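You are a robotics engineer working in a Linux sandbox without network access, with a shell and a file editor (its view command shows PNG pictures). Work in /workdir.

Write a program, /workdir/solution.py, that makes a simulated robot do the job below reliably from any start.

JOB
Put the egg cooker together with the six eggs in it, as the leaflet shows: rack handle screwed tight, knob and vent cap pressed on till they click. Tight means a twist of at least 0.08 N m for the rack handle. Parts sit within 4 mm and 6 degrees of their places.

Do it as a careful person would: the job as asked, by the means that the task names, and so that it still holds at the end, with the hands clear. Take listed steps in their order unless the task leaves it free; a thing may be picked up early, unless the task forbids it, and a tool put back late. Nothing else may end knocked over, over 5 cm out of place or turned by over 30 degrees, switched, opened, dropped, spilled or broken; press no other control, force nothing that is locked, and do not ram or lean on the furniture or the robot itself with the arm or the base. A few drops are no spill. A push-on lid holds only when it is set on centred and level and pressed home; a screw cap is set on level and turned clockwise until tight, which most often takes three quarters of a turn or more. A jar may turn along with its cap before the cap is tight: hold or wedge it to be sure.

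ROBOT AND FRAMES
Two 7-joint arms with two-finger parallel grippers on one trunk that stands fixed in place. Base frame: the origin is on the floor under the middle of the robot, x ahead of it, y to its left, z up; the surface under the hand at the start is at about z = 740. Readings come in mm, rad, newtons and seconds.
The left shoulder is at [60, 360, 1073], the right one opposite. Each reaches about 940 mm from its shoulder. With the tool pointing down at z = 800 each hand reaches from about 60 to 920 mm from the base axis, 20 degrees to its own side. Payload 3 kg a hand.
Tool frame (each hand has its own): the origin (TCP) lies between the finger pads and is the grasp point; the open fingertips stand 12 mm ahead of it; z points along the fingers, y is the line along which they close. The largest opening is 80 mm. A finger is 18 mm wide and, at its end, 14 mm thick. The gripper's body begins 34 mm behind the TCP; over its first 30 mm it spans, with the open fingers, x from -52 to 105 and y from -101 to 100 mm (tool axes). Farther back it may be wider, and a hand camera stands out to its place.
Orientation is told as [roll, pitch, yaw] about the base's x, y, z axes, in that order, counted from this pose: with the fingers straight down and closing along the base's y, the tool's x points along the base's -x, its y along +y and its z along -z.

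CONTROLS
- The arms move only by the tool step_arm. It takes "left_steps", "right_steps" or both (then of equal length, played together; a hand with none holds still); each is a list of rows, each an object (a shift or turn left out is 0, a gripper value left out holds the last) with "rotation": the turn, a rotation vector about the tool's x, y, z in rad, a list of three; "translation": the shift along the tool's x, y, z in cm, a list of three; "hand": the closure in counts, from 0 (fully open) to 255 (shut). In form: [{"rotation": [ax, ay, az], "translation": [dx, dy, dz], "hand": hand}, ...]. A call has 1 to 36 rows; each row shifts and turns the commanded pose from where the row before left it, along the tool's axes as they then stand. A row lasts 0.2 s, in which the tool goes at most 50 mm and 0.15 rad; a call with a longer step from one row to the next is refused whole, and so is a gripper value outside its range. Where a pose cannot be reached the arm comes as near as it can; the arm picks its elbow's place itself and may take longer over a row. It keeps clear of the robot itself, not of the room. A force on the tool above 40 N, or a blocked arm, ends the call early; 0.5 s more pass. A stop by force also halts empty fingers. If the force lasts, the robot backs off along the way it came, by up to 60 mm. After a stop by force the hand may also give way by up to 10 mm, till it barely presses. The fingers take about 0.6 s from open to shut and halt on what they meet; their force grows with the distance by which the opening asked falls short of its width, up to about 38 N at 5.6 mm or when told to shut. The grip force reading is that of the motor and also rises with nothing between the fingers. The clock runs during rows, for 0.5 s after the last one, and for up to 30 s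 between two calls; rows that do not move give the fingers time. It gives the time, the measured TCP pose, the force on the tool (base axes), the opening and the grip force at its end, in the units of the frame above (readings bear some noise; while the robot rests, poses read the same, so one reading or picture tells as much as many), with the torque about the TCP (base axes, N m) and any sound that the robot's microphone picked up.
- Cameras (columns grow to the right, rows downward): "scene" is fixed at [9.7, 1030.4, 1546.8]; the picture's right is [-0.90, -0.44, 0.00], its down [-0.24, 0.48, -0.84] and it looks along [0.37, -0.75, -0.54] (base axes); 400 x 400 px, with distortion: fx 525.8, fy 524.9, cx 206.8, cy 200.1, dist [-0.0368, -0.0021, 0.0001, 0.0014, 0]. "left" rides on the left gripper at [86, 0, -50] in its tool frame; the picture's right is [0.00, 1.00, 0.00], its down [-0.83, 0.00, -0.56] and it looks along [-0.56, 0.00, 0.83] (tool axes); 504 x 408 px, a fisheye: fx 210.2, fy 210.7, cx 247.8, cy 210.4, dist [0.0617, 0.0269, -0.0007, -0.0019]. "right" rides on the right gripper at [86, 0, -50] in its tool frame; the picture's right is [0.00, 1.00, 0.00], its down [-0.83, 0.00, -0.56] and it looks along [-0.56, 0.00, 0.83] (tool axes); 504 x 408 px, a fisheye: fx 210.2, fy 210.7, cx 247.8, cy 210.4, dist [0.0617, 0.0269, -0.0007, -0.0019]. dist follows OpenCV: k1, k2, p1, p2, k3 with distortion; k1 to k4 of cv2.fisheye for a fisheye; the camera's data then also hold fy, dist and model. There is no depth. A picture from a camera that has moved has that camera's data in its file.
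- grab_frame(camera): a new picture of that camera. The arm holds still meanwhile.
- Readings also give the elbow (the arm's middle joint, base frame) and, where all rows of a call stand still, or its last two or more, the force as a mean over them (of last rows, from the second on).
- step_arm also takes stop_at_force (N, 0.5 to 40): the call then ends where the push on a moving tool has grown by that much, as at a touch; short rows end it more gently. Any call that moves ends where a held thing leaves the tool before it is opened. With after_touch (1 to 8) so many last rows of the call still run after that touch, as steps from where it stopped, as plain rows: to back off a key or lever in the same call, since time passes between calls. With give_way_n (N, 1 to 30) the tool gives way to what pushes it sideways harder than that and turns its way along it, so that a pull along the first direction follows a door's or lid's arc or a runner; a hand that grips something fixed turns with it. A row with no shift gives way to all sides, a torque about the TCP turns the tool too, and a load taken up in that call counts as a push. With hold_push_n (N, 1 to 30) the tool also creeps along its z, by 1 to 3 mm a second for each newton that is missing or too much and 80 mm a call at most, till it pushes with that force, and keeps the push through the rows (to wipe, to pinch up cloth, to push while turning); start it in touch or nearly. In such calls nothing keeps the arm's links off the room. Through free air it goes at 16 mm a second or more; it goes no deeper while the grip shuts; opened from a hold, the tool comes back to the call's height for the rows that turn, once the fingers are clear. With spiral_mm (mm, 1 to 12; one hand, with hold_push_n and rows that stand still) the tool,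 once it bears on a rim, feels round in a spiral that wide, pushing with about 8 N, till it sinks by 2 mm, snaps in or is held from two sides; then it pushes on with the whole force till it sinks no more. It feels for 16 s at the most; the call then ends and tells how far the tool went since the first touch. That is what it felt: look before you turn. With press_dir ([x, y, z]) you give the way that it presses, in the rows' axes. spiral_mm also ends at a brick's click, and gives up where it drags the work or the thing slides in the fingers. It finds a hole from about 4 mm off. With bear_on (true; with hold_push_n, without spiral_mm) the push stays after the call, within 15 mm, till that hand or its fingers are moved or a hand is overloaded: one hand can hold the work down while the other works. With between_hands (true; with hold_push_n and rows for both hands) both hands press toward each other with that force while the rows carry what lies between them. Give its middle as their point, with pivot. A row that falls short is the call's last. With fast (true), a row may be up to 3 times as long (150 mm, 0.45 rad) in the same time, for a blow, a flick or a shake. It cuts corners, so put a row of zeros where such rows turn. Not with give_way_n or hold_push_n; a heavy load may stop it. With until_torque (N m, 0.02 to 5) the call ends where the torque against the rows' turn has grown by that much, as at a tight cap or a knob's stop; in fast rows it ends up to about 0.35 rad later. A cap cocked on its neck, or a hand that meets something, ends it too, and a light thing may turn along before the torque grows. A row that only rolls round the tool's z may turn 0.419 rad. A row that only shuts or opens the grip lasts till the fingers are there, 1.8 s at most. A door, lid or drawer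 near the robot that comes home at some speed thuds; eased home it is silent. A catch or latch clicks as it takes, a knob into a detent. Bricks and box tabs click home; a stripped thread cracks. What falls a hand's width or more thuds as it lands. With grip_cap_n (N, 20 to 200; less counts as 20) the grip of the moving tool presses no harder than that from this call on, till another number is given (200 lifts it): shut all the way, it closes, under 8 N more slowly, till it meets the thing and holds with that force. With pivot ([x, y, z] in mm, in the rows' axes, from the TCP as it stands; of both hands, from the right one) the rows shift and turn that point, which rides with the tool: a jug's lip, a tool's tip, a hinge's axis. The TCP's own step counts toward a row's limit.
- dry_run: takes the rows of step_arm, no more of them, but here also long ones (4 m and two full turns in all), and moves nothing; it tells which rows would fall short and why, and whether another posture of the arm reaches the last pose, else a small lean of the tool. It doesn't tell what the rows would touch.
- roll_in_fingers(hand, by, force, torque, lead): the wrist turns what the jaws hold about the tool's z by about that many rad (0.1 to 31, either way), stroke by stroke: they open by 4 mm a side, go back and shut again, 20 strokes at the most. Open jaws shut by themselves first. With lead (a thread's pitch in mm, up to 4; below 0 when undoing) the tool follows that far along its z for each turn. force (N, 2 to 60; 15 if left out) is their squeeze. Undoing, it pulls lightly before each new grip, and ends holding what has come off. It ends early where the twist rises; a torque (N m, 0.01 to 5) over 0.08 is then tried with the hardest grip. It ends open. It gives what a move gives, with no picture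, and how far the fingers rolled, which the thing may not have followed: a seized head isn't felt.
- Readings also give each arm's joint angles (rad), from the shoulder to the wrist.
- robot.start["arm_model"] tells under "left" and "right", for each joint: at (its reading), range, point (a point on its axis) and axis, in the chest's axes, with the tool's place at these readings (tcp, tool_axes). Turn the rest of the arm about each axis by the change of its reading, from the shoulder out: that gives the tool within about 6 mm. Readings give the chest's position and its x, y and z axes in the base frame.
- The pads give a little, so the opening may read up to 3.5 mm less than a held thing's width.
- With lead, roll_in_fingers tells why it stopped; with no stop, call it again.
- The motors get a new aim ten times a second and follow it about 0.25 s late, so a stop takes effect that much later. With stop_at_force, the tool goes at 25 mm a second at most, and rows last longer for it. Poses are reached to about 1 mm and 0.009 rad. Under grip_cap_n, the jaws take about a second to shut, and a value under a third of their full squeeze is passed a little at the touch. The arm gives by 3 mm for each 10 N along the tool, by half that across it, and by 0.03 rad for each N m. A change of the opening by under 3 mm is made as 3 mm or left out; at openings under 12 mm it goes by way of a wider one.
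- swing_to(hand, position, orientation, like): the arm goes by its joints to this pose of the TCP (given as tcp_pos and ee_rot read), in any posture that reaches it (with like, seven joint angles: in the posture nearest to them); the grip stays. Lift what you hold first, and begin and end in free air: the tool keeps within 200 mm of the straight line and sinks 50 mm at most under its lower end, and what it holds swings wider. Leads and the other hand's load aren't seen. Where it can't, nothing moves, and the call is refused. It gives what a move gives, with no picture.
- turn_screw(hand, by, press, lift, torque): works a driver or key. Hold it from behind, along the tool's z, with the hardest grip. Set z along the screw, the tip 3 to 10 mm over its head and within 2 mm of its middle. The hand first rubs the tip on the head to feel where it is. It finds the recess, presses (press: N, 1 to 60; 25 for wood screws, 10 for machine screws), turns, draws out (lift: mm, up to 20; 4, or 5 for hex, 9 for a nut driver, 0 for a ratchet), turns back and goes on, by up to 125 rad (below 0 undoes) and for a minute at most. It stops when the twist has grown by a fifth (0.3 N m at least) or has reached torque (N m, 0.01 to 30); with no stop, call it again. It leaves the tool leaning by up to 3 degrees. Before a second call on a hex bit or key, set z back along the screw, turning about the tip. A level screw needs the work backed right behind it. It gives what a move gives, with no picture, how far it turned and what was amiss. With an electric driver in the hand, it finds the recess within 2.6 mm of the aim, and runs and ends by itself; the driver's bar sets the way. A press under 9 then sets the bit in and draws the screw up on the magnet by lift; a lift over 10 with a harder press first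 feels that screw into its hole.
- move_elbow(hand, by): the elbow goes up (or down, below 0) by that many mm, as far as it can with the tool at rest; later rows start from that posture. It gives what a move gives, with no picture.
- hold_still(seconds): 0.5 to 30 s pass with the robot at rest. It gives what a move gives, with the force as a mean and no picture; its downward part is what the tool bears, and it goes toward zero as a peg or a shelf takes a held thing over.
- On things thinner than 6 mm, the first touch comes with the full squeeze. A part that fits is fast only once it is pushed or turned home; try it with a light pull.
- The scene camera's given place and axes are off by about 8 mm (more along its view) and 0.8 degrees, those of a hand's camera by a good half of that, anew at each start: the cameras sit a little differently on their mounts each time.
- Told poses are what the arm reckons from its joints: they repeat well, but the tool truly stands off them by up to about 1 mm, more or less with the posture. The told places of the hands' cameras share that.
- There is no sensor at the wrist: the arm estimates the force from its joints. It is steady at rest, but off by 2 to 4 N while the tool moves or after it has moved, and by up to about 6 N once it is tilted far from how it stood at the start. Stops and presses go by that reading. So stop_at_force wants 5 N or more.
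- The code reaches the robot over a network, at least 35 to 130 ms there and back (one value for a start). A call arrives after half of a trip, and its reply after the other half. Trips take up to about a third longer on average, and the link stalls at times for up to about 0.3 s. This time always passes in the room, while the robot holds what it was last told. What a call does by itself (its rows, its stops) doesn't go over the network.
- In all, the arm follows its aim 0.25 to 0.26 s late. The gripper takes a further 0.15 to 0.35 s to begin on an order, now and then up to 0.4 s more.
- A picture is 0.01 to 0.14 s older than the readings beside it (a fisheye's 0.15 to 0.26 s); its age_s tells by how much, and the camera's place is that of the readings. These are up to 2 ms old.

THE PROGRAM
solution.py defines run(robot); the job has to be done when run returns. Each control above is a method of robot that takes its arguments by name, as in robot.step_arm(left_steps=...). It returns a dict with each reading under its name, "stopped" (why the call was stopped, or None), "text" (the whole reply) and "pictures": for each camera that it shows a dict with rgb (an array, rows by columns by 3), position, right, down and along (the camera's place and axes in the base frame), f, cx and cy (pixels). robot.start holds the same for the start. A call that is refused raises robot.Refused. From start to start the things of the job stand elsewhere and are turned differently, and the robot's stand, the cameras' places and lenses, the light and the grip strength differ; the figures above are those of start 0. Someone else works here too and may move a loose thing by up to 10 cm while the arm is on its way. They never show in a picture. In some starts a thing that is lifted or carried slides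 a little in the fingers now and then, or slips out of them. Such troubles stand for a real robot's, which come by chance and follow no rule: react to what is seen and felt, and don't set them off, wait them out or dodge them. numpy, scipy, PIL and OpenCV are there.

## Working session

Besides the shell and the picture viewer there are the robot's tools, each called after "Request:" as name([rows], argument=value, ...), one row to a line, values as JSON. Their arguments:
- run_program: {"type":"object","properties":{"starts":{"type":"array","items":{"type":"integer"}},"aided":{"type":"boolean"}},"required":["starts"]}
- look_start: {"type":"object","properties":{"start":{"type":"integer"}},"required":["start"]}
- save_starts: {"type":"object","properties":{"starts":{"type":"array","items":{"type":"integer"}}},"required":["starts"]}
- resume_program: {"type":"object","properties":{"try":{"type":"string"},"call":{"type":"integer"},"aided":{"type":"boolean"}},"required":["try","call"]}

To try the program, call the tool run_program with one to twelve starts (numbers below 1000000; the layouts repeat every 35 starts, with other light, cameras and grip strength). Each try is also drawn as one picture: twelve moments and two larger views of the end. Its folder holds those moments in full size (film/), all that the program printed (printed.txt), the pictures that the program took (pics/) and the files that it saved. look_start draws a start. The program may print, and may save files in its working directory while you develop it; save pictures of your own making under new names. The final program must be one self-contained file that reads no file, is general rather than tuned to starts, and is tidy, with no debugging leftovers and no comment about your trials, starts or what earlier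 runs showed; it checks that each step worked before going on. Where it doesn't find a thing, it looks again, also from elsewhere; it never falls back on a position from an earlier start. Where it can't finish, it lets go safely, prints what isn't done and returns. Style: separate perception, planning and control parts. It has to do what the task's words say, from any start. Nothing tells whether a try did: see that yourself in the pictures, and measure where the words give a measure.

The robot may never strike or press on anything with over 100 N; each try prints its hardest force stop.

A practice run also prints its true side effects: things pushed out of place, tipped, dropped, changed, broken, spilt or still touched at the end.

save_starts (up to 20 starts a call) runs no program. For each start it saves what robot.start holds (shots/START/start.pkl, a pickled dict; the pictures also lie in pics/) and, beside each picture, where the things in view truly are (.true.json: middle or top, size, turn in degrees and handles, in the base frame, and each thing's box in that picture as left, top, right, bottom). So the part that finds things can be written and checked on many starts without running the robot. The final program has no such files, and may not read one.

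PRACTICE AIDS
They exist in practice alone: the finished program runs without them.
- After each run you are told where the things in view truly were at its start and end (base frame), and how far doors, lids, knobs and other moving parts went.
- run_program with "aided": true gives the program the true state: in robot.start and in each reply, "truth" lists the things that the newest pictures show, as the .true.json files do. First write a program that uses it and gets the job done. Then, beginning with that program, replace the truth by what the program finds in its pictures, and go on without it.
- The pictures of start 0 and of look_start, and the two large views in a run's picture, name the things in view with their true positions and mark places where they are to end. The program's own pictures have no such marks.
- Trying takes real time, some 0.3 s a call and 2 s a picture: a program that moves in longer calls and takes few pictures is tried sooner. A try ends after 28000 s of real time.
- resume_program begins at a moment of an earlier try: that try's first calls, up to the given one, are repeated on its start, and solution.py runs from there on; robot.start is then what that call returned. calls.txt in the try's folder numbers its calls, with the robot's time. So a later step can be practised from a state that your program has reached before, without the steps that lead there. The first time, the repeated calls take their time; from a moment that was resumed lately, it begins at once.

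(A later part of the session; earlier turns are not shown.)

```bash
cd /workdir; ls src dev; wc -l src/*; cat src/h_job.py
```

```text
dev:
bias.py
cal.pkl
cal_old.pkl
cam.py
clut0.pkl
clut1.pkl
clut10.pkl
clut11.pkl
clut12.pkl
clut13.pkl
clut14.pkl
clut15.pkl
clut16.pkl
clut17.pkl
clut18.pkl
clut19.pkl
clut2.pkl
clut20.pkl
clut21.pkl
clut22.pkl
clut23.pkl
clut3.pkl
clut4.pkl
clut5.pkl
clut6.pkl
clut7.pkl
clut8.pkl
clut9.pkl
crop.py
dbg.py
dims.pkl
dims.py
e0.py
e1.py
e2.py
e3.py
e4.py
ed.py
eggs.py
elb.py
ex.py
f1.py
f2.py
f3.py
f4.py
f5.py
f6.py
f7.py
f8.py
final.py
h1.py
h2.py
h3.py
held.py
held2.py
hm.py
inj.py
inj_cfg.py
k1.py
k2.py
l1.py
lg.sh
lib.py
lim.py
m1.py
m2.py
m3.py
m4.py
mk.sh
mkres.py
mont.py
mv.py
n1.py
n10.py
n2.py
n3.py
n4.py
n5.py
n6.py
n7.py
n8.py
n9.py
odd.py
p1.py
p2.py
p3.py
q1.py
q2.py
q3.py
q4.py
q5.py
q6.py
q7.py
q8.py
q9.py
r1.py
res.py
seat.py
see.py
sh.py
shapes_dev.py
slide.py
t.py
t10.py
t11.py
t12.py
t13.py
t2.py
t3.py
t4.py
t5.py
t6.py
t7.py
t8.py
t9.py
tab.py
tierfit.py
tr.py
tray.py
x_desc.py
x_drop.py
xlib.py
zone.py

src:
a_head.py
b_geom.py
c_parts.py
d_see.py
d_see2.py
d_see3.py
d_see4.py
e_kin.py
f_plan.py
f_plan2.py
g_ctl.py
h_job.py
    20 src/a_head.py
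   328 src/b_geom.py
    84 src/c_parts.py
   160 src/d_see.py
    49 src/d_see2.py
   332 src/d_see3.py
   170 src/d_see4.py
   124 src/e_kin.py
   441 src/f_plan.py
   177 src/f_plan2.py
   161 src/g_ctl.py
   556 src/h_job.py
  2602 total


# =============================================================================
# The job
# =============================================================================

# Where the left hand's camera surveys the table from: x, y, height, yaw and pitch in degrees.
SURVEY = [(360, 340, 340, 0, 15), (660, 340, 385, -70, 15), (630, 120, 385, -10, 8),
          (520, 230, 385, -150, 10), (360, 70, 340, 40, 15)]
TIGHT = 0.15  # N m, for the rack handle
MOST_LEAN = math.radians(4.2)  # of an egg in its hole


class Load:
    """A part between the fingers."""

    def __init__(self, part, pick, hand, opening):
        self.part, self.grip, self.opening, self.origin = part, pick.grip, opening, part.pose
        self.in_hand = hand.inverse() @ part.pose
        self.in_hand.p[1] -= self.in_hand.to_world(UP * self.grip.heights[0])[1]


class Job:
    def __init__(self, robot):
        self.arms = [Arm(robot, "left"), Arm(robot, "right")]
        self.scene = Scene()
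        self.seats = leaflet_steps()
        self.strategy = Strategy(self.scene, self.seats)
        self.load = None
        self.doubts = []
        self.straightened = []
        self.survey_shifts = itertools.cycle((0, 40, 20))

    def misgive(self, place, message, lost=None):
        """A picture that belies what is known is a trouble, unless a look after the same doubt has borne that out."""
        if not any(said == message and np.linalg.norm(place - where) < 6 for said, where in self.doubts):
            self.doubts.append((message, place))
            if lost:
                self.forget(lost)
            raise Trouble(message)

    def forget(self, part):
        """Takes it that the part has to be found anew."""
        self.scene.parts.remove(part)
        for seat in self.seats:
            if seat.part is part:
                seat.part, seat.done = None, False

    # -- getting about

    def travel(self, pose, opening=None):
        """Takes the working hand, with what it holds, over everything to the pose."""
        arm, load = self.arm, self.load
        hand = np.concatenate([hand_skin(arm.opening), hand_skin(opening or arm.opening), WRIST_SKIN])
        terrain = Terrain(self.scene.others(load and load.part))
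        if load:
            skin = load.in_hand.to_world(load.part.shape.skin)
            arm.hop(LowRoute(arm.kinematics, arm.pose, pose, hand, skin, terrain, self.scene.table).poses(), pose, 30)
        else:
            arm.hop(high_route(arm.kinematics, arm.pose, pose, hand, terrain), pose, 48, opening)

    def use(self, arm):
        """Makes the arm the working one; the other gets out of the way."""
        for other in sorted(self.arms, key=lambda other: other is arm):
            self.arm = other
            if other.twisted or other is not arm and other.miss(other.rest) > 20:
                self.travel(other.rest)
                if other.twisted:
                    other.swing_to_rest()

    # -- finding things

    def overview(self):
        """Pictures of the whole table, from both hands; each time from places a little apart from the last."""
        views, shift = [], next(self.survey_shifts)
        for arm in self.arms:
            self.use(arm)
            sign = arm.kinematics.sign
            for x, y, height, yaw, pitch in SURVEY:
                place = (x - shift, sign * (y + shift), TABLE + height)
                self.travel(camera_at(place, math.radians(sign * yaw), math.radians(pitch)), 80)
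                views.append(arm.look())
        return views

    def look_at(self, place, plan, preferred=None):
        """Pictures of a place from the poses that a plan gives for an arm, taken by the handier arm."""
        def merit(arm):
            effort = abs(np.linalg.norm((place - arm.kinematics.shoulder)[:2]) - 450)
            return 1000 * len(poses[arm]) + 500 * (arm is preferred) + 100 * (arm is self.arm) - effort

        poses, views = {arm: plan(arm.kinematics) for arm in self.arms}, []
        self.use(max(self.arms, key=merit))
        for pose in poses[self.arm]:
            self.travel(pose, 80)
            views.append(self.arm.look())
        return views

    def look_closer(self, place, height=270, arm=None):
        terrain = Terrain(self.scene.parts)
        return self.look_at(place, lambda kinematics: lookouts(kinematics, terrain, place, height), arm)

    def examine(self, guess):
        """Looks at a part from all round; gives the best supported way in which it may lie, as (support, part)."""
        others = self.scene.others(guess)
        terrain = Terrain(others)
        unseen = [max(shape.height, 2 * shape.radius) for shape in self.scene.missing() if not shape.decks]
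        lowest = TABLE + Terrain.CLUTTER_HEIGHT + max(unseen, default=0) + 5
        views = self.look_at(guess.middle, lambda kinematics: close_ups(kinematics, terrain, guess, lowest))
        score, part = identify(views, guess, others)
        log('EXAMINED', guess.shape.name, round(score, 2), guess.middle.round(), part.middle.round(1), round(np.degrees(part.pose.tilt)), (views, guess, others))  #DEV
        return score, part

    def survey(self):
        """Finds all parts, and learns the cameras' mounts and where the table is free; gives the pictures."""
        scene, views = self.scene, []
        for _ in range(2):
            views += self.overview()
            scene.calibrate(views)
            if scene.parts:
                scene.add_leaflet(views)
                hints = scene.complete(views, SURE)
                views += [view for hint in hints for view in self.look_closer(hint)]
                if hints:
                    scene.complete(views, LIKELY)
            if not scene.missing():
                break
        if not scene.of(BASE):
            raise Trouble("the cooker's base is nowhere to be seen")
        scene.refine(views)
        self.chart(views)
        self.seats[0].part, self.seats[0].done = scene.of(BASE)[0], True
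        return views

    def chart(self, views):
        """Maps the table top and the low things on it."""
        scene = self.scene
        cells = np.dstack(np.mgrid[:Terrain.SIZE[0]:2, :Terrain.SIZE[1]:2]) * Terrain.CELL + Terrain.CORNER
        scene.table, scene.clutter = (np.kron(mask, np.ones((2, 2), bool))
                                      for mask in map_table(views, scene.parts, cells))
        scene.felt = np.zeros_like(scene.clutter)

    def eggs_out_of_tray(self):
        return [egg for egg in self.scene.of(EGG) if self.scene.clutter.ravel()[Terrain.cell_of(egg.skin)].mean() < 0.8]

    def check_egg(self, egg, survey):
        """Finds out whether an egg stands or lies, and which way; the survey's pictures hardly show that."""
        survey += self.look_closer(egg.middle)
        score, found = self.examine(egg)
        if score > EGG.plain and max(egg.pose.tilt, found.pose.tilt) > 0.5:
            egg.pose = found.pose
            self.chart(survey)

    def adopt(self, part):
        """Notes a part that has been found again; it may have come to sit in its seat."""
        part.strayed = True
        self.scene.parts.append(part)
        for seat in self.seats:
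            if seat.shape is part.shape and not seat.part and seat.on.part and not seat.fastens:
                if seat.holds(part) and part.pose.tilt < min(MOST_LEAN, 2.5 / part.shape.radius):
                    seat.part, seat.done, part.on = part, True, seat.on.part

    def find_missing(self, views, place, doubtful):
        """Examines the places where the pictures suggest missing parts; finds that aren't plain go to doubtful."""
        scene = self.scene
        for shape in scene.missing():
            for guess in scene.guesses(views, shape, place)[:scene.lacks(shape) + 2]:
                examined = [part for _, part in doubtful if part.shape is shape]
                if scene.lacks(shape) and not guess.overlaps(scene.parts + examined):
                    score, part = self.examine(guess)
                    if score > shape.plain:
                        self.adopt(part)
                    else:
                        doubtful.append((score, part))
            if shape.decks and scene.lacks(shape):
                return  # the hand mustn't go low while a large part is unaccounted for

    def look_again(self, place, everywhere):
        """Brings the scene up to date round a place, and farther off if something is missing then."""
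        self.arm.move(self.arm.pose.raised(max(0, TABLE + 280 - self.arm.pose.p[2])))
        if self.arm.shortfalls:
            self.arm.swing_to_rest()
        doubtful = []
        for look in (lambda: self.look_closer(place), self.overview):
            views = look()
            self.scene.review(views)
            self.find_missing(views, place, doubtful)
            if not self.scene.missing() and not everywhere:
                break
        for score, part in best_finds(doubtful, self.scene.parts):
            if self.scene.lacks(part.shape) and score > 0.7 * part.shape.plain:
                self.adopt(part)

    def look_over_cooker(self, height, arm=None):
        top = self.scene.stack()[-1]
        views = self.look_closer(top.middle, top.middle[2] - TABLE + height, arm)
        self.scene.follow_cooker(views)
        return views

    def sits_right(self, views, seat):
        """Measures a part in its seat; tells whether it sits right, or None if it is hidden."""
        self.scene.move(seat.part, seat.shape.alike_near(seat.goal, seat.part.pose))
        seen = self.scene.locate(views, seat.part, doubt(2, 0.05), 6)
        toppled = seen and seat.shape is EGG and self.scene.lies_otherwise(views, seat.part)
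        return seen and seat.holds(seat.part) and not toppled

    def inspect(self, seats, arm=None):
        """Looks at the parts in these seats; any that two looks don't find sitting right has to be set in anew."""
        for height in (210, 170):
            views = self.look_over_cooker(height, arm)
            seats = [seat for seat in seats if self.sits_right(views, seat) is False]
            if not seats:
                return
        for seat in seats:
            self.forget(seat.part)
        raise Trouble(f"the {seats[0].shape.name} doesn't sit right")

    def inspect_loose(self, arm=None):
        """Inspects all that only lies in its seat, and that nothing covers yet."""
        top = self.scene.stack()[-1]
        self.inspect([seat for seat in self.seats if seat.part and not seat.fastens and not seat.shape.decks
                      and seat.part.on in (top, self.seats[0].part)], arm)

    # -- taking

    def reach_for(self, part, pick):
        """Brings the open fingers round the part, with a last look just before they get there."""
        arm = self.arm
        rise = part.skin[:, 2].max() - pick.hand.to_world(hand_skin(pick.grip.wide))[:, 2].min()
        self.travel(pick.hand.raised(rise + 10), pick.grip.wide)
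        if not self.scene.locate([arm.look()], part, sliding(part.shape, 3, 0.3)):
            self.misgive(part.middle, f"the {part.shape.name} isn't where it was", lost=part)
        hand = part.shape.alike_near(part.pose, pick.part_pose) @ pick.grasp
        if np.linalg.norm(hand.p - pick.hand.p) > max(pick.clearance, 4) or hand.angle_to(pick.hand) > 0.3:
            raise Shift(f"the {part.shape.name} has shifted")
        arm.move(hand.raised(rise + 6), 10)
        if not arm.feel_to(hand, 5, 8):
            self.scene.felt |= Terrain.low_cells(arm.pose.to_world(hand_skin(arm.opening)))
            self.scene.clutter |= self.scene.felt
            arm.move(arm.pose.raised(30))
            raise Trouble(f"the hand didn't get round the {part.shape.name}")

    def take(self, part, pick):
        arm, grip = self.arm, pick.grip
        self.reach_for(part, pick)
        arm.set_opening(0, grip_cap_n=grip.force)
        if abs(arm.opening - grip.width + 1) > 3.5:
            self.open_and_rise(max(grip.wide, arm.opening + 8))
            raise Trouble(f"the fingers missed the {part.shape.name}")
        self.load, part.strayed = Load(part, pick, arm.pose, arm.opening), False
        self.lift()

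    def past_handle(self, hand):
        """The sideways shift with which a held egg gets past the head of the rack handle."""
        for handle in self.scene.of(HANDLE):
            away = (hand.p - handle.middle) * (1, 1, 0)
            if self.load.part.shape is EGG and handle.on and np.linalg.norm(away) < 80:
                return 10 * unit(away)
        return np.zeros(3)

    def lift(self):
        pose = self.arm.pose
        self.check_hold(self.arm.move(pose.raised(15).shifted(self.past_handle(pose)), 5))

    def check_hold(self, in_doubt=False):
        """Makes sure that the part is still between the fingers; they shut again if it may have slid."""
        arm, load = self.arm, self.load
        if not arm.emptied and (in_doubt or arm.opening < load.opening - 3):
            arm.set_opening(0)
            load.opening = arm.opening
        if arm.emptied or arm.opening < 0.6 * load.grip.width:
            self.load = None
            self.forget(load.part)
            self.open_and_rise(load.grip.width)  # the part may lie right under the fingertips
            raise Trouble(f"the {load.part.shape.name} slipped out of the fingers")

    def draw_out(self, move):
        """Draws a part that the fingers can't get round along the table; it has to be found anew then."""
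        arm = self.arm
        self.travel(move.pick.hand.raised(10), 0)
        arm.touch_down(move.pick.hand)
        arm.move(arm.pose.raised(-1.5))
        arm.move(arm.pose.shifted(move.place.hand.p - move.pick.hand.p), 3, stop_at_force=12)
        arm.move(arm.pose.raised(30))
        self.forget(move.part)
        raise DeadEnd(f"the {move.part.shape.name} can't be taken where it lies")

    # -- setting down

    def carry(self, pose):
        """Takes the held part to the hand's pose, and sees how it lies in the fingers then; gives the picture."""
        arm, load = self.arm, self.load
        if np.linalg.norm((pose.p - arm.pose.p)[:2]) < 12 and pose.angle_to(arm.pose) < 0.35:
            self.check_hold(arm.move(pose, 10))
        else:
            self.travel(pose)
            self.check_hold()
        view = arm.look()
        load.part.pose = view.hand @ load.in_hand
        self.scene.locate_held(view, load.part)
        load.in_hand = view.hand.inverse() @ load.part.pose
        return view

    def locate_carrier(self, view, seat, reach):
        """Measures the part that a seat is on, starting from its proper height, so that errors don't add up."""
        part = seat.on.part
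        self.scene.move(part, part.pose.raised(seat.on.level - part.pose.p[2]))
        return self.scene.locate([view], part, sliding(part.shape, 1.5, 0.5), reach)

    def aim(self, place, seat=None):
        """Holds the part just over the place, looks, and tells the hand's pose that sets it down there."""
        arm, load, part = self.arm, self.load, self.load.part
        entry = seat.entry if seat else 0
        for _ in range(2):
            view = self.carry(place.hand.raised(entry + 18).shifted(self.past_handle(place.hand)))
            if seat and self.locate_carrier(view, seat, 5) is False:
                self.misgive(seat.goal.p, f"the {seat.on.shape.name} isn't where it was")
            log('  AIM', view.idx, part.shape.name, part.middle.round(2), seat and seat.on.part.middle.round(2))  #DEV
            goal = seat.target if seat else place.part_pose
            planned = part.shape.alike_near(goal, place.part_pose) @ place.grasp
            hand = part.shape.alike_near(goal, part.pose) @ load.in_hand.inverse()
            if np.linalg.norm(hand.p - planned.p) < max(4, place.clearance - 2) and hand.angle_to(planned) < 0.1:
                break
            planner = Planner(part, self.scene.others(part), self.scene.clutter)
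            _, place = planner.best(arm.kinematics, planner.places(load.in_hand.inverse(), load.grip, goal), hand)
            log('  replanned', place and place.clearance)  #DEV
            if place is None:
                raise Trouble(f"the {part.shape.name} can't be set down as it lies in the fingers")
            hand = place.hand
        self.check_hold(arm.move(hand.raised(entry + 6), 10))
        return hand

    def open_and_rise(self, opening):
        self.arm.set_opening(min(opening, 80))
        self.arm.move(self.arm.pose.raised(20), 5)
        self.arm.move(self.arm.pose.raised(25))

    def let_go(self):
        """Opens the fingers, rises and gives a picture from there."""
        load, self.load = self.load, None
        load.part.pose = self.arm.pose @ load.in_hand
        self.open_and_rise(load.grip.loose)
        return self.arm.look()

    def set_aside(self, place):
        """Sets the held part down out of the cooker."""
        part = self.load.part
        self.arm.touch_down(self.aim(place))
        self.check_hold()
        view = self.let_go()
        part.pose = part.shape.settled(part.pose, min(part.floor, Part(part.shape, place.part_pose).floor))
        if part.shape is EGG or self.scene.locate([view], part, sliding(part.shape, 3, 0.3)) is False:
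            score, found = self.examine(part)
            if score < 0.8 * part.shape.plain:
                self.forget(part)
                raise Trouble(f"the {part.shape.name} didn't stay where it was set down")
            part.pose = found.pose

    def thread(self, seat, place):
        """Brings the held handle onto its stud; it isn't lifted again, as it may have caught in the thread."""
        arm = self.arm
        hand = self.aim(place, seat)
        first = arm.touch_down(hand)
        for spiral in (4, 7):
            if arm.height_over(hand) > max(first - 3.5, seat.entry / 2):
                arm.press(8, spiral)
        log('  threaded', round(first, 1), (arm.pose.p - hand.p).round(1))  #DEV
        self.check_hold()
        return False

    def insert(self, seat, place):
        """Brings the held part into its seat; tells whether it clicked."""
        arm = self.arm
        for attempt in range(3):
            hand = self.aim(place, seat)
            height, clicked = arm.touch_down(hand), False
            log('  touch', round(height, 1))  #DEV
            if seat.press or attempt and height > seat.entry / 2:
                on_rim = height > 3.5  # a part that is in already would drag its carrier round with a spiral
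                clicked = arm.press(seat.press or 8, spiral=3 + attempt if on_rim else None)
                log('  pressed', clicked, (arm.pose.p - hand.p).round(1))  #DEV
            self.check_hold()
            if clicked or arm.height_over(hand) < seat.entry / 2:
                return clicked or seat.press > 0 and arm.press(30)
            self.lift()
        raise Trouble(f"the {seat.shape.name} doesn't go into its seat")

    def fill(self, seat, place):
        part = self.load.part
        clicked = (self.thread if seat.shape is HANDLE else self.insert)(seat, place)
        view = self.let_go()
        seen = self.scene.locate([view], part, doubt(1.5, 0.04), 0)
        log('SEATED', seat.shape.name, seen, seat.goal.to_local(part.middle).round(1) - part.shape.middle, round(np.degrees((seat.goal.inverse() @ part.pose).tilt), 1), 'q3', self.arm.joints[2])  #DEV
        seat.part, part.on = part, seat.on.part
        if seat.shape is EGG and seen and self.leans(seat, view):
            seat.part = part.on = None
            return
        if not clicked and not (seen and seat.holds(part)):
            self.inspect([seat], self.arm)
        seat.done = clicked or not seat.fastens

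    def leans(self, seat, view):
        """Measures an egg in its hole from two sides; tells whether it leans so that it is best set in anew."""
        arm, egg, rack = self.arm, seat.part, seat.on.part
        terrain = Terrain(self.scene.parts)
        sides = (view.hand.turned(about_z(angle), egg.middle) for angle in (-1.5, 1.5))
        sides = (pose.raised(max(0, terrain.lack(pose.to_world(hand_skin(80)), 9))) for pose in sides)
        sides = [pose for pose in sides if arm.kinematics.reach(pose) is not None]
        views = [view]
        if sides:
            self.travel(max(sides, key=lambda pose: np.linalg.norm(pose.to_world(CAMERA) - rack.middle)), 80)
            views.append(arm.look())
        lean = np.zeros(3)
        for view in views:
            self.locate_carrier(view, seat, 0)
            lean += self.scene.lean_across(view, egg, seat.goal)
        log('LEAN', round(np.degrees(np.linalg.norm(lean)), 1))  #DEV
        if np.linalg.norm(lean) < MOST_LEAN or self.straightened.count(egg) >= 3:
            return False
        self.straightened.append(egg)
        egg.pose = seat.goal.turned(turn(lean), seat.goal.to_world(EGG.middle - UP * EGG_ROCKS))
        planner = Planner(egg, self.scene.others(egg), None)
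        return planner.transfer(dict.fromkeys(self.arms, 0), seat.goal) is not None

    # -- making fast

    def over_axis(self, part, height):
        """The hand's pose with the fingers straight down on the part's axis, and the wrist in mid range."""
        return Pose(part.pose.to_world(UP * height), hand_turn(self.arm.kinematics.middle_yaw(part.pose.p)))

    def push_home(self, seat):
        """Presses a part that hasn't clicked yet from above, with shut fingers."""
        arm, part = self.arm, seat.part
        hand = self.over_axis(part, part.shape.height + 12)
        self.travel(hand.raised(10), 1)
        arm.touch_down(hand)
        clicked = arm.press(30)
        sunk = arm.height_over(self.over_axis(Part(seat.shape, seat.goal), part.shape.height + 12)) < 1.5
        arm.move(arm.pose.raised(30))
        if not clicked and not sunk:
            raise Trouble(f"the {part.shape.name} doesn't click home")

    def screw(self, seat):
        """Turns the handle till it is tight; one that binds at once is eased and turned on anew."""
        arm, part = self.arm, seat.part
        self.scene.move(part, Pose([*part.pose.p[:2], seat.goal.p[2] + 3]))
        self.reach_for(part, Stop(self.over_axis(part, 37), part.pose, GRIPS[HANDLE], 6))
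        rolled, tight = arm.roll(50, TIGHT)
        log('  roll', rolled, tight, arm.pose.p, arm.reply.get('heard'))  #DEV
        if tight and rolled < 8:
            arm.roll(-rolled - 2, 2 * TIGHT)
            rolled, tight = arm.roll(50, TIGHT)
        self.open_and_rise(GRIPS[HANDLE].wide)
        if not tight:
            self.forget(part)
            raise Trouble("the rack handle doesn't get tight")
        views = [arm.look()]
        self.scene.follow_cooker(views)
        if not self.sits_right(views, seat):
            self.misgive(seat.goal.p, "the rack handle doesn't look screwed home")

    # -- the order of work

    def step(self):
        """Does the next thing that is to be done."""
        for seat in self.seats:
            if seat.part and not seat.done:
                (self.screw if seat.shape is HANDLE else self.push_home)(seat)
                seat.done = True
                return
        move = self.strategy.next_move({arm: (arm is self.arm) - 5.0 * arm.shortfalls for arm in self.arms})
        if move is None:
            place = self.seats[0].part.middle
            for part in self.scene.loose():
                if part.strayed:
                    self.forget(part)
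                    place = part.middle
            raise DeadEnd(f"there is no way to go on with the {self.undone()[0]}", place)
        log('plan', move.part.shape.name, 'seat' if move.seat else 'SHIFT', move.arm.side, round(move.merit, 1), [(s.clearance, s.hand.p.round(), round(np.degrees(np.arccos(np.clip(-s.hand.axis[2],-1,1)))), round(np.degrees(move.arm.kinematics.split(s.hand)[1]))) for s in (move.pick, move.place)])  #DEV
        if move.seat and move.seat.shape.decks:
            self.inspect_loose(move.arm)
        self.use(move.arm)
        if move.pick.grip is None:
            self.draw_out(move)
        self.take(move.part, move.pick)
        if move.seat:
            self.fill(move.seat, move.place)
        else:
            self.set_aside(move.place)
        for arm in self.arms:
            arm.shortfalls = 0

    def undone(self):
        return [seat.shape.name for seat in self.seats if not seat.done]

    def put_back(self):
        """Frees the hand: what it still holds goes back to where it came from, or failing that straight down."""
        arm, load = self.arm, self.load
        if not load:
            return
        self.check_hold(in_doubt=True)
        origin, load.origin = load.origin, None
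        if origin:
            self.set_aside(Stop(origin @ load.in_hand.inverse(), origin, load.grip, 0))
        else:
            arm.feel_to(arm.pose.raised(TABLE - arm.pose.p[2]), 2, 5)
            self.let_go()
            self.forget(load.part)

    def work(self):
        """Goes through the steps; after a trouble it frees the hand, looks again and goes on."""
        survey = self.survey()
        unchecked = self.eggs_out_of_tray()
        fewest, setbacks = len(self.seats), []  # the kinds of the troubles since the work last got further
        unsure = self.seats[0].part.middle if self.scene.missing() else None
        while True:
            try:
                if unsure is not None:
                    self.put_back()
                    self.look_again(unsure, everywhere=len(setbacks) % 4 == 0)
                    unsure = None
                while unchecked:
                    self.check_egg(unchecked.pop(), survey)
                while self.undone():
                    self.step()
                self.inspect_loose()
                return
            except Trouble as trouble:
                log('TROUBLE', trouble)  #DEV
                if len(self.undone()) < fewest:
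                    fewest, setbacks = len(self.undone()), []
                setbacks.append(type(trouble))
                if len(setbacks) > 16 or setbacks.count(DeadEnd) > 5:
                    raise
                if unsure is None and not (isinstance(trouble, Shift) and setbacks.count(Shift) % 2):
                    unsure = self.arm.pose.p if trouble.place is None else trouble.place
                if not isinstance(trouble, Shift):
                    self.strategy.shifted.clear()

    def withdraw(self):
        """Sets down what is still held and takes both hands out of the way."""
        for action in (self.put_back, self.put_back, lambda: self.use(None)):
            try:
                action()
            except Trouble as trouble:
                print(f"While withdrawing: {trouble}.")


def run(robot):
    job = Job(robot)
    try:
        job.work()
    except Trouble as trouble:
        print(f"Stopped: {trouble}. Not in place: {', '.join(dict.fromkeys(job.undone()))}.")
    finally:
        job.withdraw()
```

```bash
cd /workdir; cat src/f_plan2.py; cat dev/ed.py; cat dev/mk.sh
```

```text
class Seat:
    """Where a part belongs: on the part of which other seat, and at which point of it."""

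    def __init__(self, shape, on=None, point=(0, 0, 0), entry=0, press=0):
        self.shape, self.on, self.local = shape, on, Pose(point)
        self.level = on.level + point[2] if on else TABLE
        self.entry = entry  # height over the seat at which the part meets the rim or the pin
        self.press = press  # force that makes it click home
        self.part = None
        self.done = False  # the part is in it, and fast if it has to be

    @property
    def goal(self):
        return (self.on.part.pose if self.on.part else self.on.goal) @ self.local

    @property
    def target(self):
        """The goal, drawn a little against the tier's play in the base, so that the two plays don't add up."""
        play = self.on.goal.p - self.on.part.pose.p if self.on.shape is TIER else np.zeros(3)
        return self.goal.shifted(np.clip(play / 2, -1, 1) * (1, 1, 0))

    @property
    def fastens(self):
        return self.press > 0 or self.shape is HANDLE

    def holds(self, part):
        """Whether the part, as it was measured, sits right; one that is still to be made fast stands higher."""
        right = Part(self.shape, self.shape.alike_near(self.goal, part.pose))
        tolerance = 4 + self.fastens * self.entry / 2
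        return np.linalg.norm(part.middle - right.middle) < tolerance and part.pose.angle_to(right.pose) < 0.11


def leaflet_steps():
    """The seats in the leaflet's order."""
    base = Seat(BASE)
    rack, tier = Seat(RACK, base, (0, 0, 40), 16), Seat(TIER, base, (0, 0, 47.8), 9)
    lid = Seat(LID, tier, (0, 0, 87.7), 8)
    return [base, Seat(KNOB, base, (*SHAFT, 29.5), 10, press=24), Seat(BEAKER, base, (*WELL, 14), 14),
            rack, Seat(HANDLE, rack, (0, 0, 41), 11), *(Seat(EGG, rack, (*hole, 5), 6) for hole in EGG_HOLES),
            tier, *(Seat(CUP, tier, (*hole, 74), 13) for hole in CUP_HOLES),
            lid, Seat(CAP, lid, (0, 0, 70.5), 7, press=24)]


class Strategy:
    """Chooses what to move next: the part whose turn it is, or first one that has to make room."""

    ROOMY, CRAMPED = 3.0, 1.5  # clearances of the hand that are wanted, and that will do

    def __init__(self, scene, seats):
        self.scene, self.seats = scene, seats
        self.within_reach = []  # loose parts that the growing cooker won't wall in
        self.shifted = []

    def next_move(self, arms):
        """The next move, or None if there is no way."""
        due = []
        for shape in dict.fromkeys(seat.shape for seat in self.seats if not seat.part):
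            due.append(shape)
            # Nothing is built on the knob or the beaker: one that can't be got at yet may wait.
            if shape not in (KNOB, BEAKER) or shape in self.scene.missing():
                break
        moves = (self._rescue(arms, shape) or self._toward(arms, shape) for shape in due)
        move = self._take_down(arms, due) or next(filter(None, moves), None)
        if move and not move.seat:
            self.shifted.append(move.part)
        return move

    def _open_seats(self, shape):
        return [seat for seat in self.seats if seat.shape is shape and not seat.part]

    def _toward(self, arms, shape):
        """A move that brings a part of the shape into its seat, or nearer to that."""
        seats, parts = self._open_seats(shape), [part for part in self.scene.loose() if part.shape is shape]
        move = self._direct(arms, parts, seats, self.scene.clutter)
        if move is None or move.clearance < self.ROOMY:
            needs = (self.ROOMY,) if move else (self.ROOMY, self.CRAMPED)
            ways = (self._make_room(arms, part, seats[0].goal, need) or self._turn_over(arms, part, need)
                    for need in needs for part in parts)
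            move = next(filter(None, ways), None) or move
        into_the_open = (shift for part in parts if part.pose.tilt > 0.3 for shift in self._shifts(arms, part))
        dug_out = (shift for part in parts for shift in self._dig_out(arms, part))
        drawn_out = (drag for part in parts if part.floor < TABLE + 22
                     for drag in self._planner(part).drags(arms, self.scene.table))
        return (move or next(into_the_open, None) or self._direct(arms, parts, seats, self.scene.felt)
                or next(itertools.chain(dug_out, drawn_out), None))

    def _planner(self, part, others=None):
        return Planner(part, self.scene.others(part) if others is None else others, self.scene.clutter)

    def _direct(self, arms, parts, seats, clutter):
        """The best move of one of the parts into one of the seats; what lies on its side goes first."""
        planners = [Planner(part, self.scene.others(part), clutter) for part in parts]
        moves = []
        for seat in seats:
            for move in filter(None, (planner.transfer(arms, seat.goal) for planner in planners)):
                move.seat = seat
                moves.append(move)
            if any(move.clearance >= self.ROOMY for move in moves):
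                break
        return max(moves, default=None,
                   key=lambda move: (move.clearance >= self.ROOMY, move.part.pose.tilt > 0.5, move.merit))

    def _shifts(self, arms, part, away_from=None):
        if self.shifted.count(part) >= 2:
            return ()
        return self._planner(part).shifts(arms, self.scene.table, away_from)

    def _take_down(self, arms, due):
        """A move of a loose part that lies on another one: into a seat if its turn has come, else to the table."""
        for part in self.scene.loose():
            if part.floor > TABLE + 10:
                move = self._direct(arms, [part], self._open_seats(part.shape), None) if part.shape in due else None
                move = move or next(itertools.chain(self._shifts(arms, part), self._dig_out(arms, part)), None)
                if move:
                    return move
        return None

    def _turn_over(self, arms, part, need):
        if part.pose.tilt < 0.5 or self.shifted.count(part) >= 3:
            return None
        moves = self._planner(part).turn_overs(arms, self.scene.table)
        return next((move for move in moves if move.clearance >= need), None)

    def _neighbours(self, part):
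        """The loose parts that may be in the hand's way at a part, the nearest first."""
        def gap(other):
            return np.linalg.norm((other.skin - part.middle)[:, :2], axis=1).min()

        return sorted((other for other in self.scene.loose() if other is not part and gap(other) < 130), key=gap)

    def _dig_out(self, arms, part):
        """Shifts of the neighbours of a part that could be taken but for them."""
        neighbours = self._neighbours(part)
        if self._planner(part, self.scene.others(part, *neighbours)).any_picks(arms):
            for other in neighbours:
                yield from self._shifts(arms, other, part)

    def _make_room(self, arms, part, goal, need):
        """A shift of the part, or of a neighbour, after which it can go to the goal with the needed clearance."""
        def clears(mover, pose):
            """Whether it can with the mover at the pose, or gone if that is None."""
            moved = [Part(mover.shape, pose)] if pose else []
            subject, extra = (moved[0], []) if mover is part else (part, moved)
            move = self._planner(subject, self.scene.others(part, mover) + extra).transfer(arms, goal)
            return move is not None and move.clearance >= need

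        for mover in [part, *sorted(self._neighbours(part), key=lambda other: other.shape is EGG)]:
            if mover is part or clears(mover, None):
                for move in self._shifts(arms, mover, None if mover is part else part):
                    if move.clearance >= need and clears(mover, move.place.part_pose):
                        return move
        return None

    def _rescue(self, arms, due):
        """A shift of a part that would be walled in, or nearly so, by the time its turn comes."""
        for part in self.scene.loose():
            if part in self.within_reach or part.shape.symmetry or part.shape is due:
                continue
            last = max(i for i, seat in enumerate(self.seats) if seat.shape is part.shape)
            coming = [Part(seat.shape, seat.goal.raised(12)) for seat in self.seats[:last] if not seat.part]
            gone = [other for other in self.scene.loose() if any(other.shape is new.shape for new in coming)]
            world = self.scene.others(part, *gone) + coming

            def room(pose):
                picks = self._planner(Part(part.shape, pose), world).any_picks(arms)
                return max((pick.clearance for _, _, pick in picks), default=0)

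            left = room(part.pose)
            if left >= self.ROOMY:
                self.within_reach.append(part)
                continue
            for move in self._shifts(arms, part):
                if move.clearance > left and room(move.place.part_pose) >= self.ROOMY:
                    return move
        return None
def sub(f,a,b):
    f='/workdir/src/'+f; s=open(f).read(); assert s.count(a)==1,(f,a[:80],s.count(a)); open(f,'w').write(s.replace(a,b))
def cut(f,a,z,b):
    """Replaces from a up to (not including) z."""
    f='/workdir/src/'+f; s=open(f).read(); assert s.count(a)==1,(f,a[:80],s.count(a)); i=s.index(a); j=s.index(z,i+1) if z else len(s); open(f,'w').write(s[:i]+b+s[j:])
#!/bin/bash
# mk.sh extra files -> solution.py
cd /workdir; cat src/[a-h]_*.py "$@" > solution.py; python3 -c "import ast;ast.parse(open('solution.py').read())"
```

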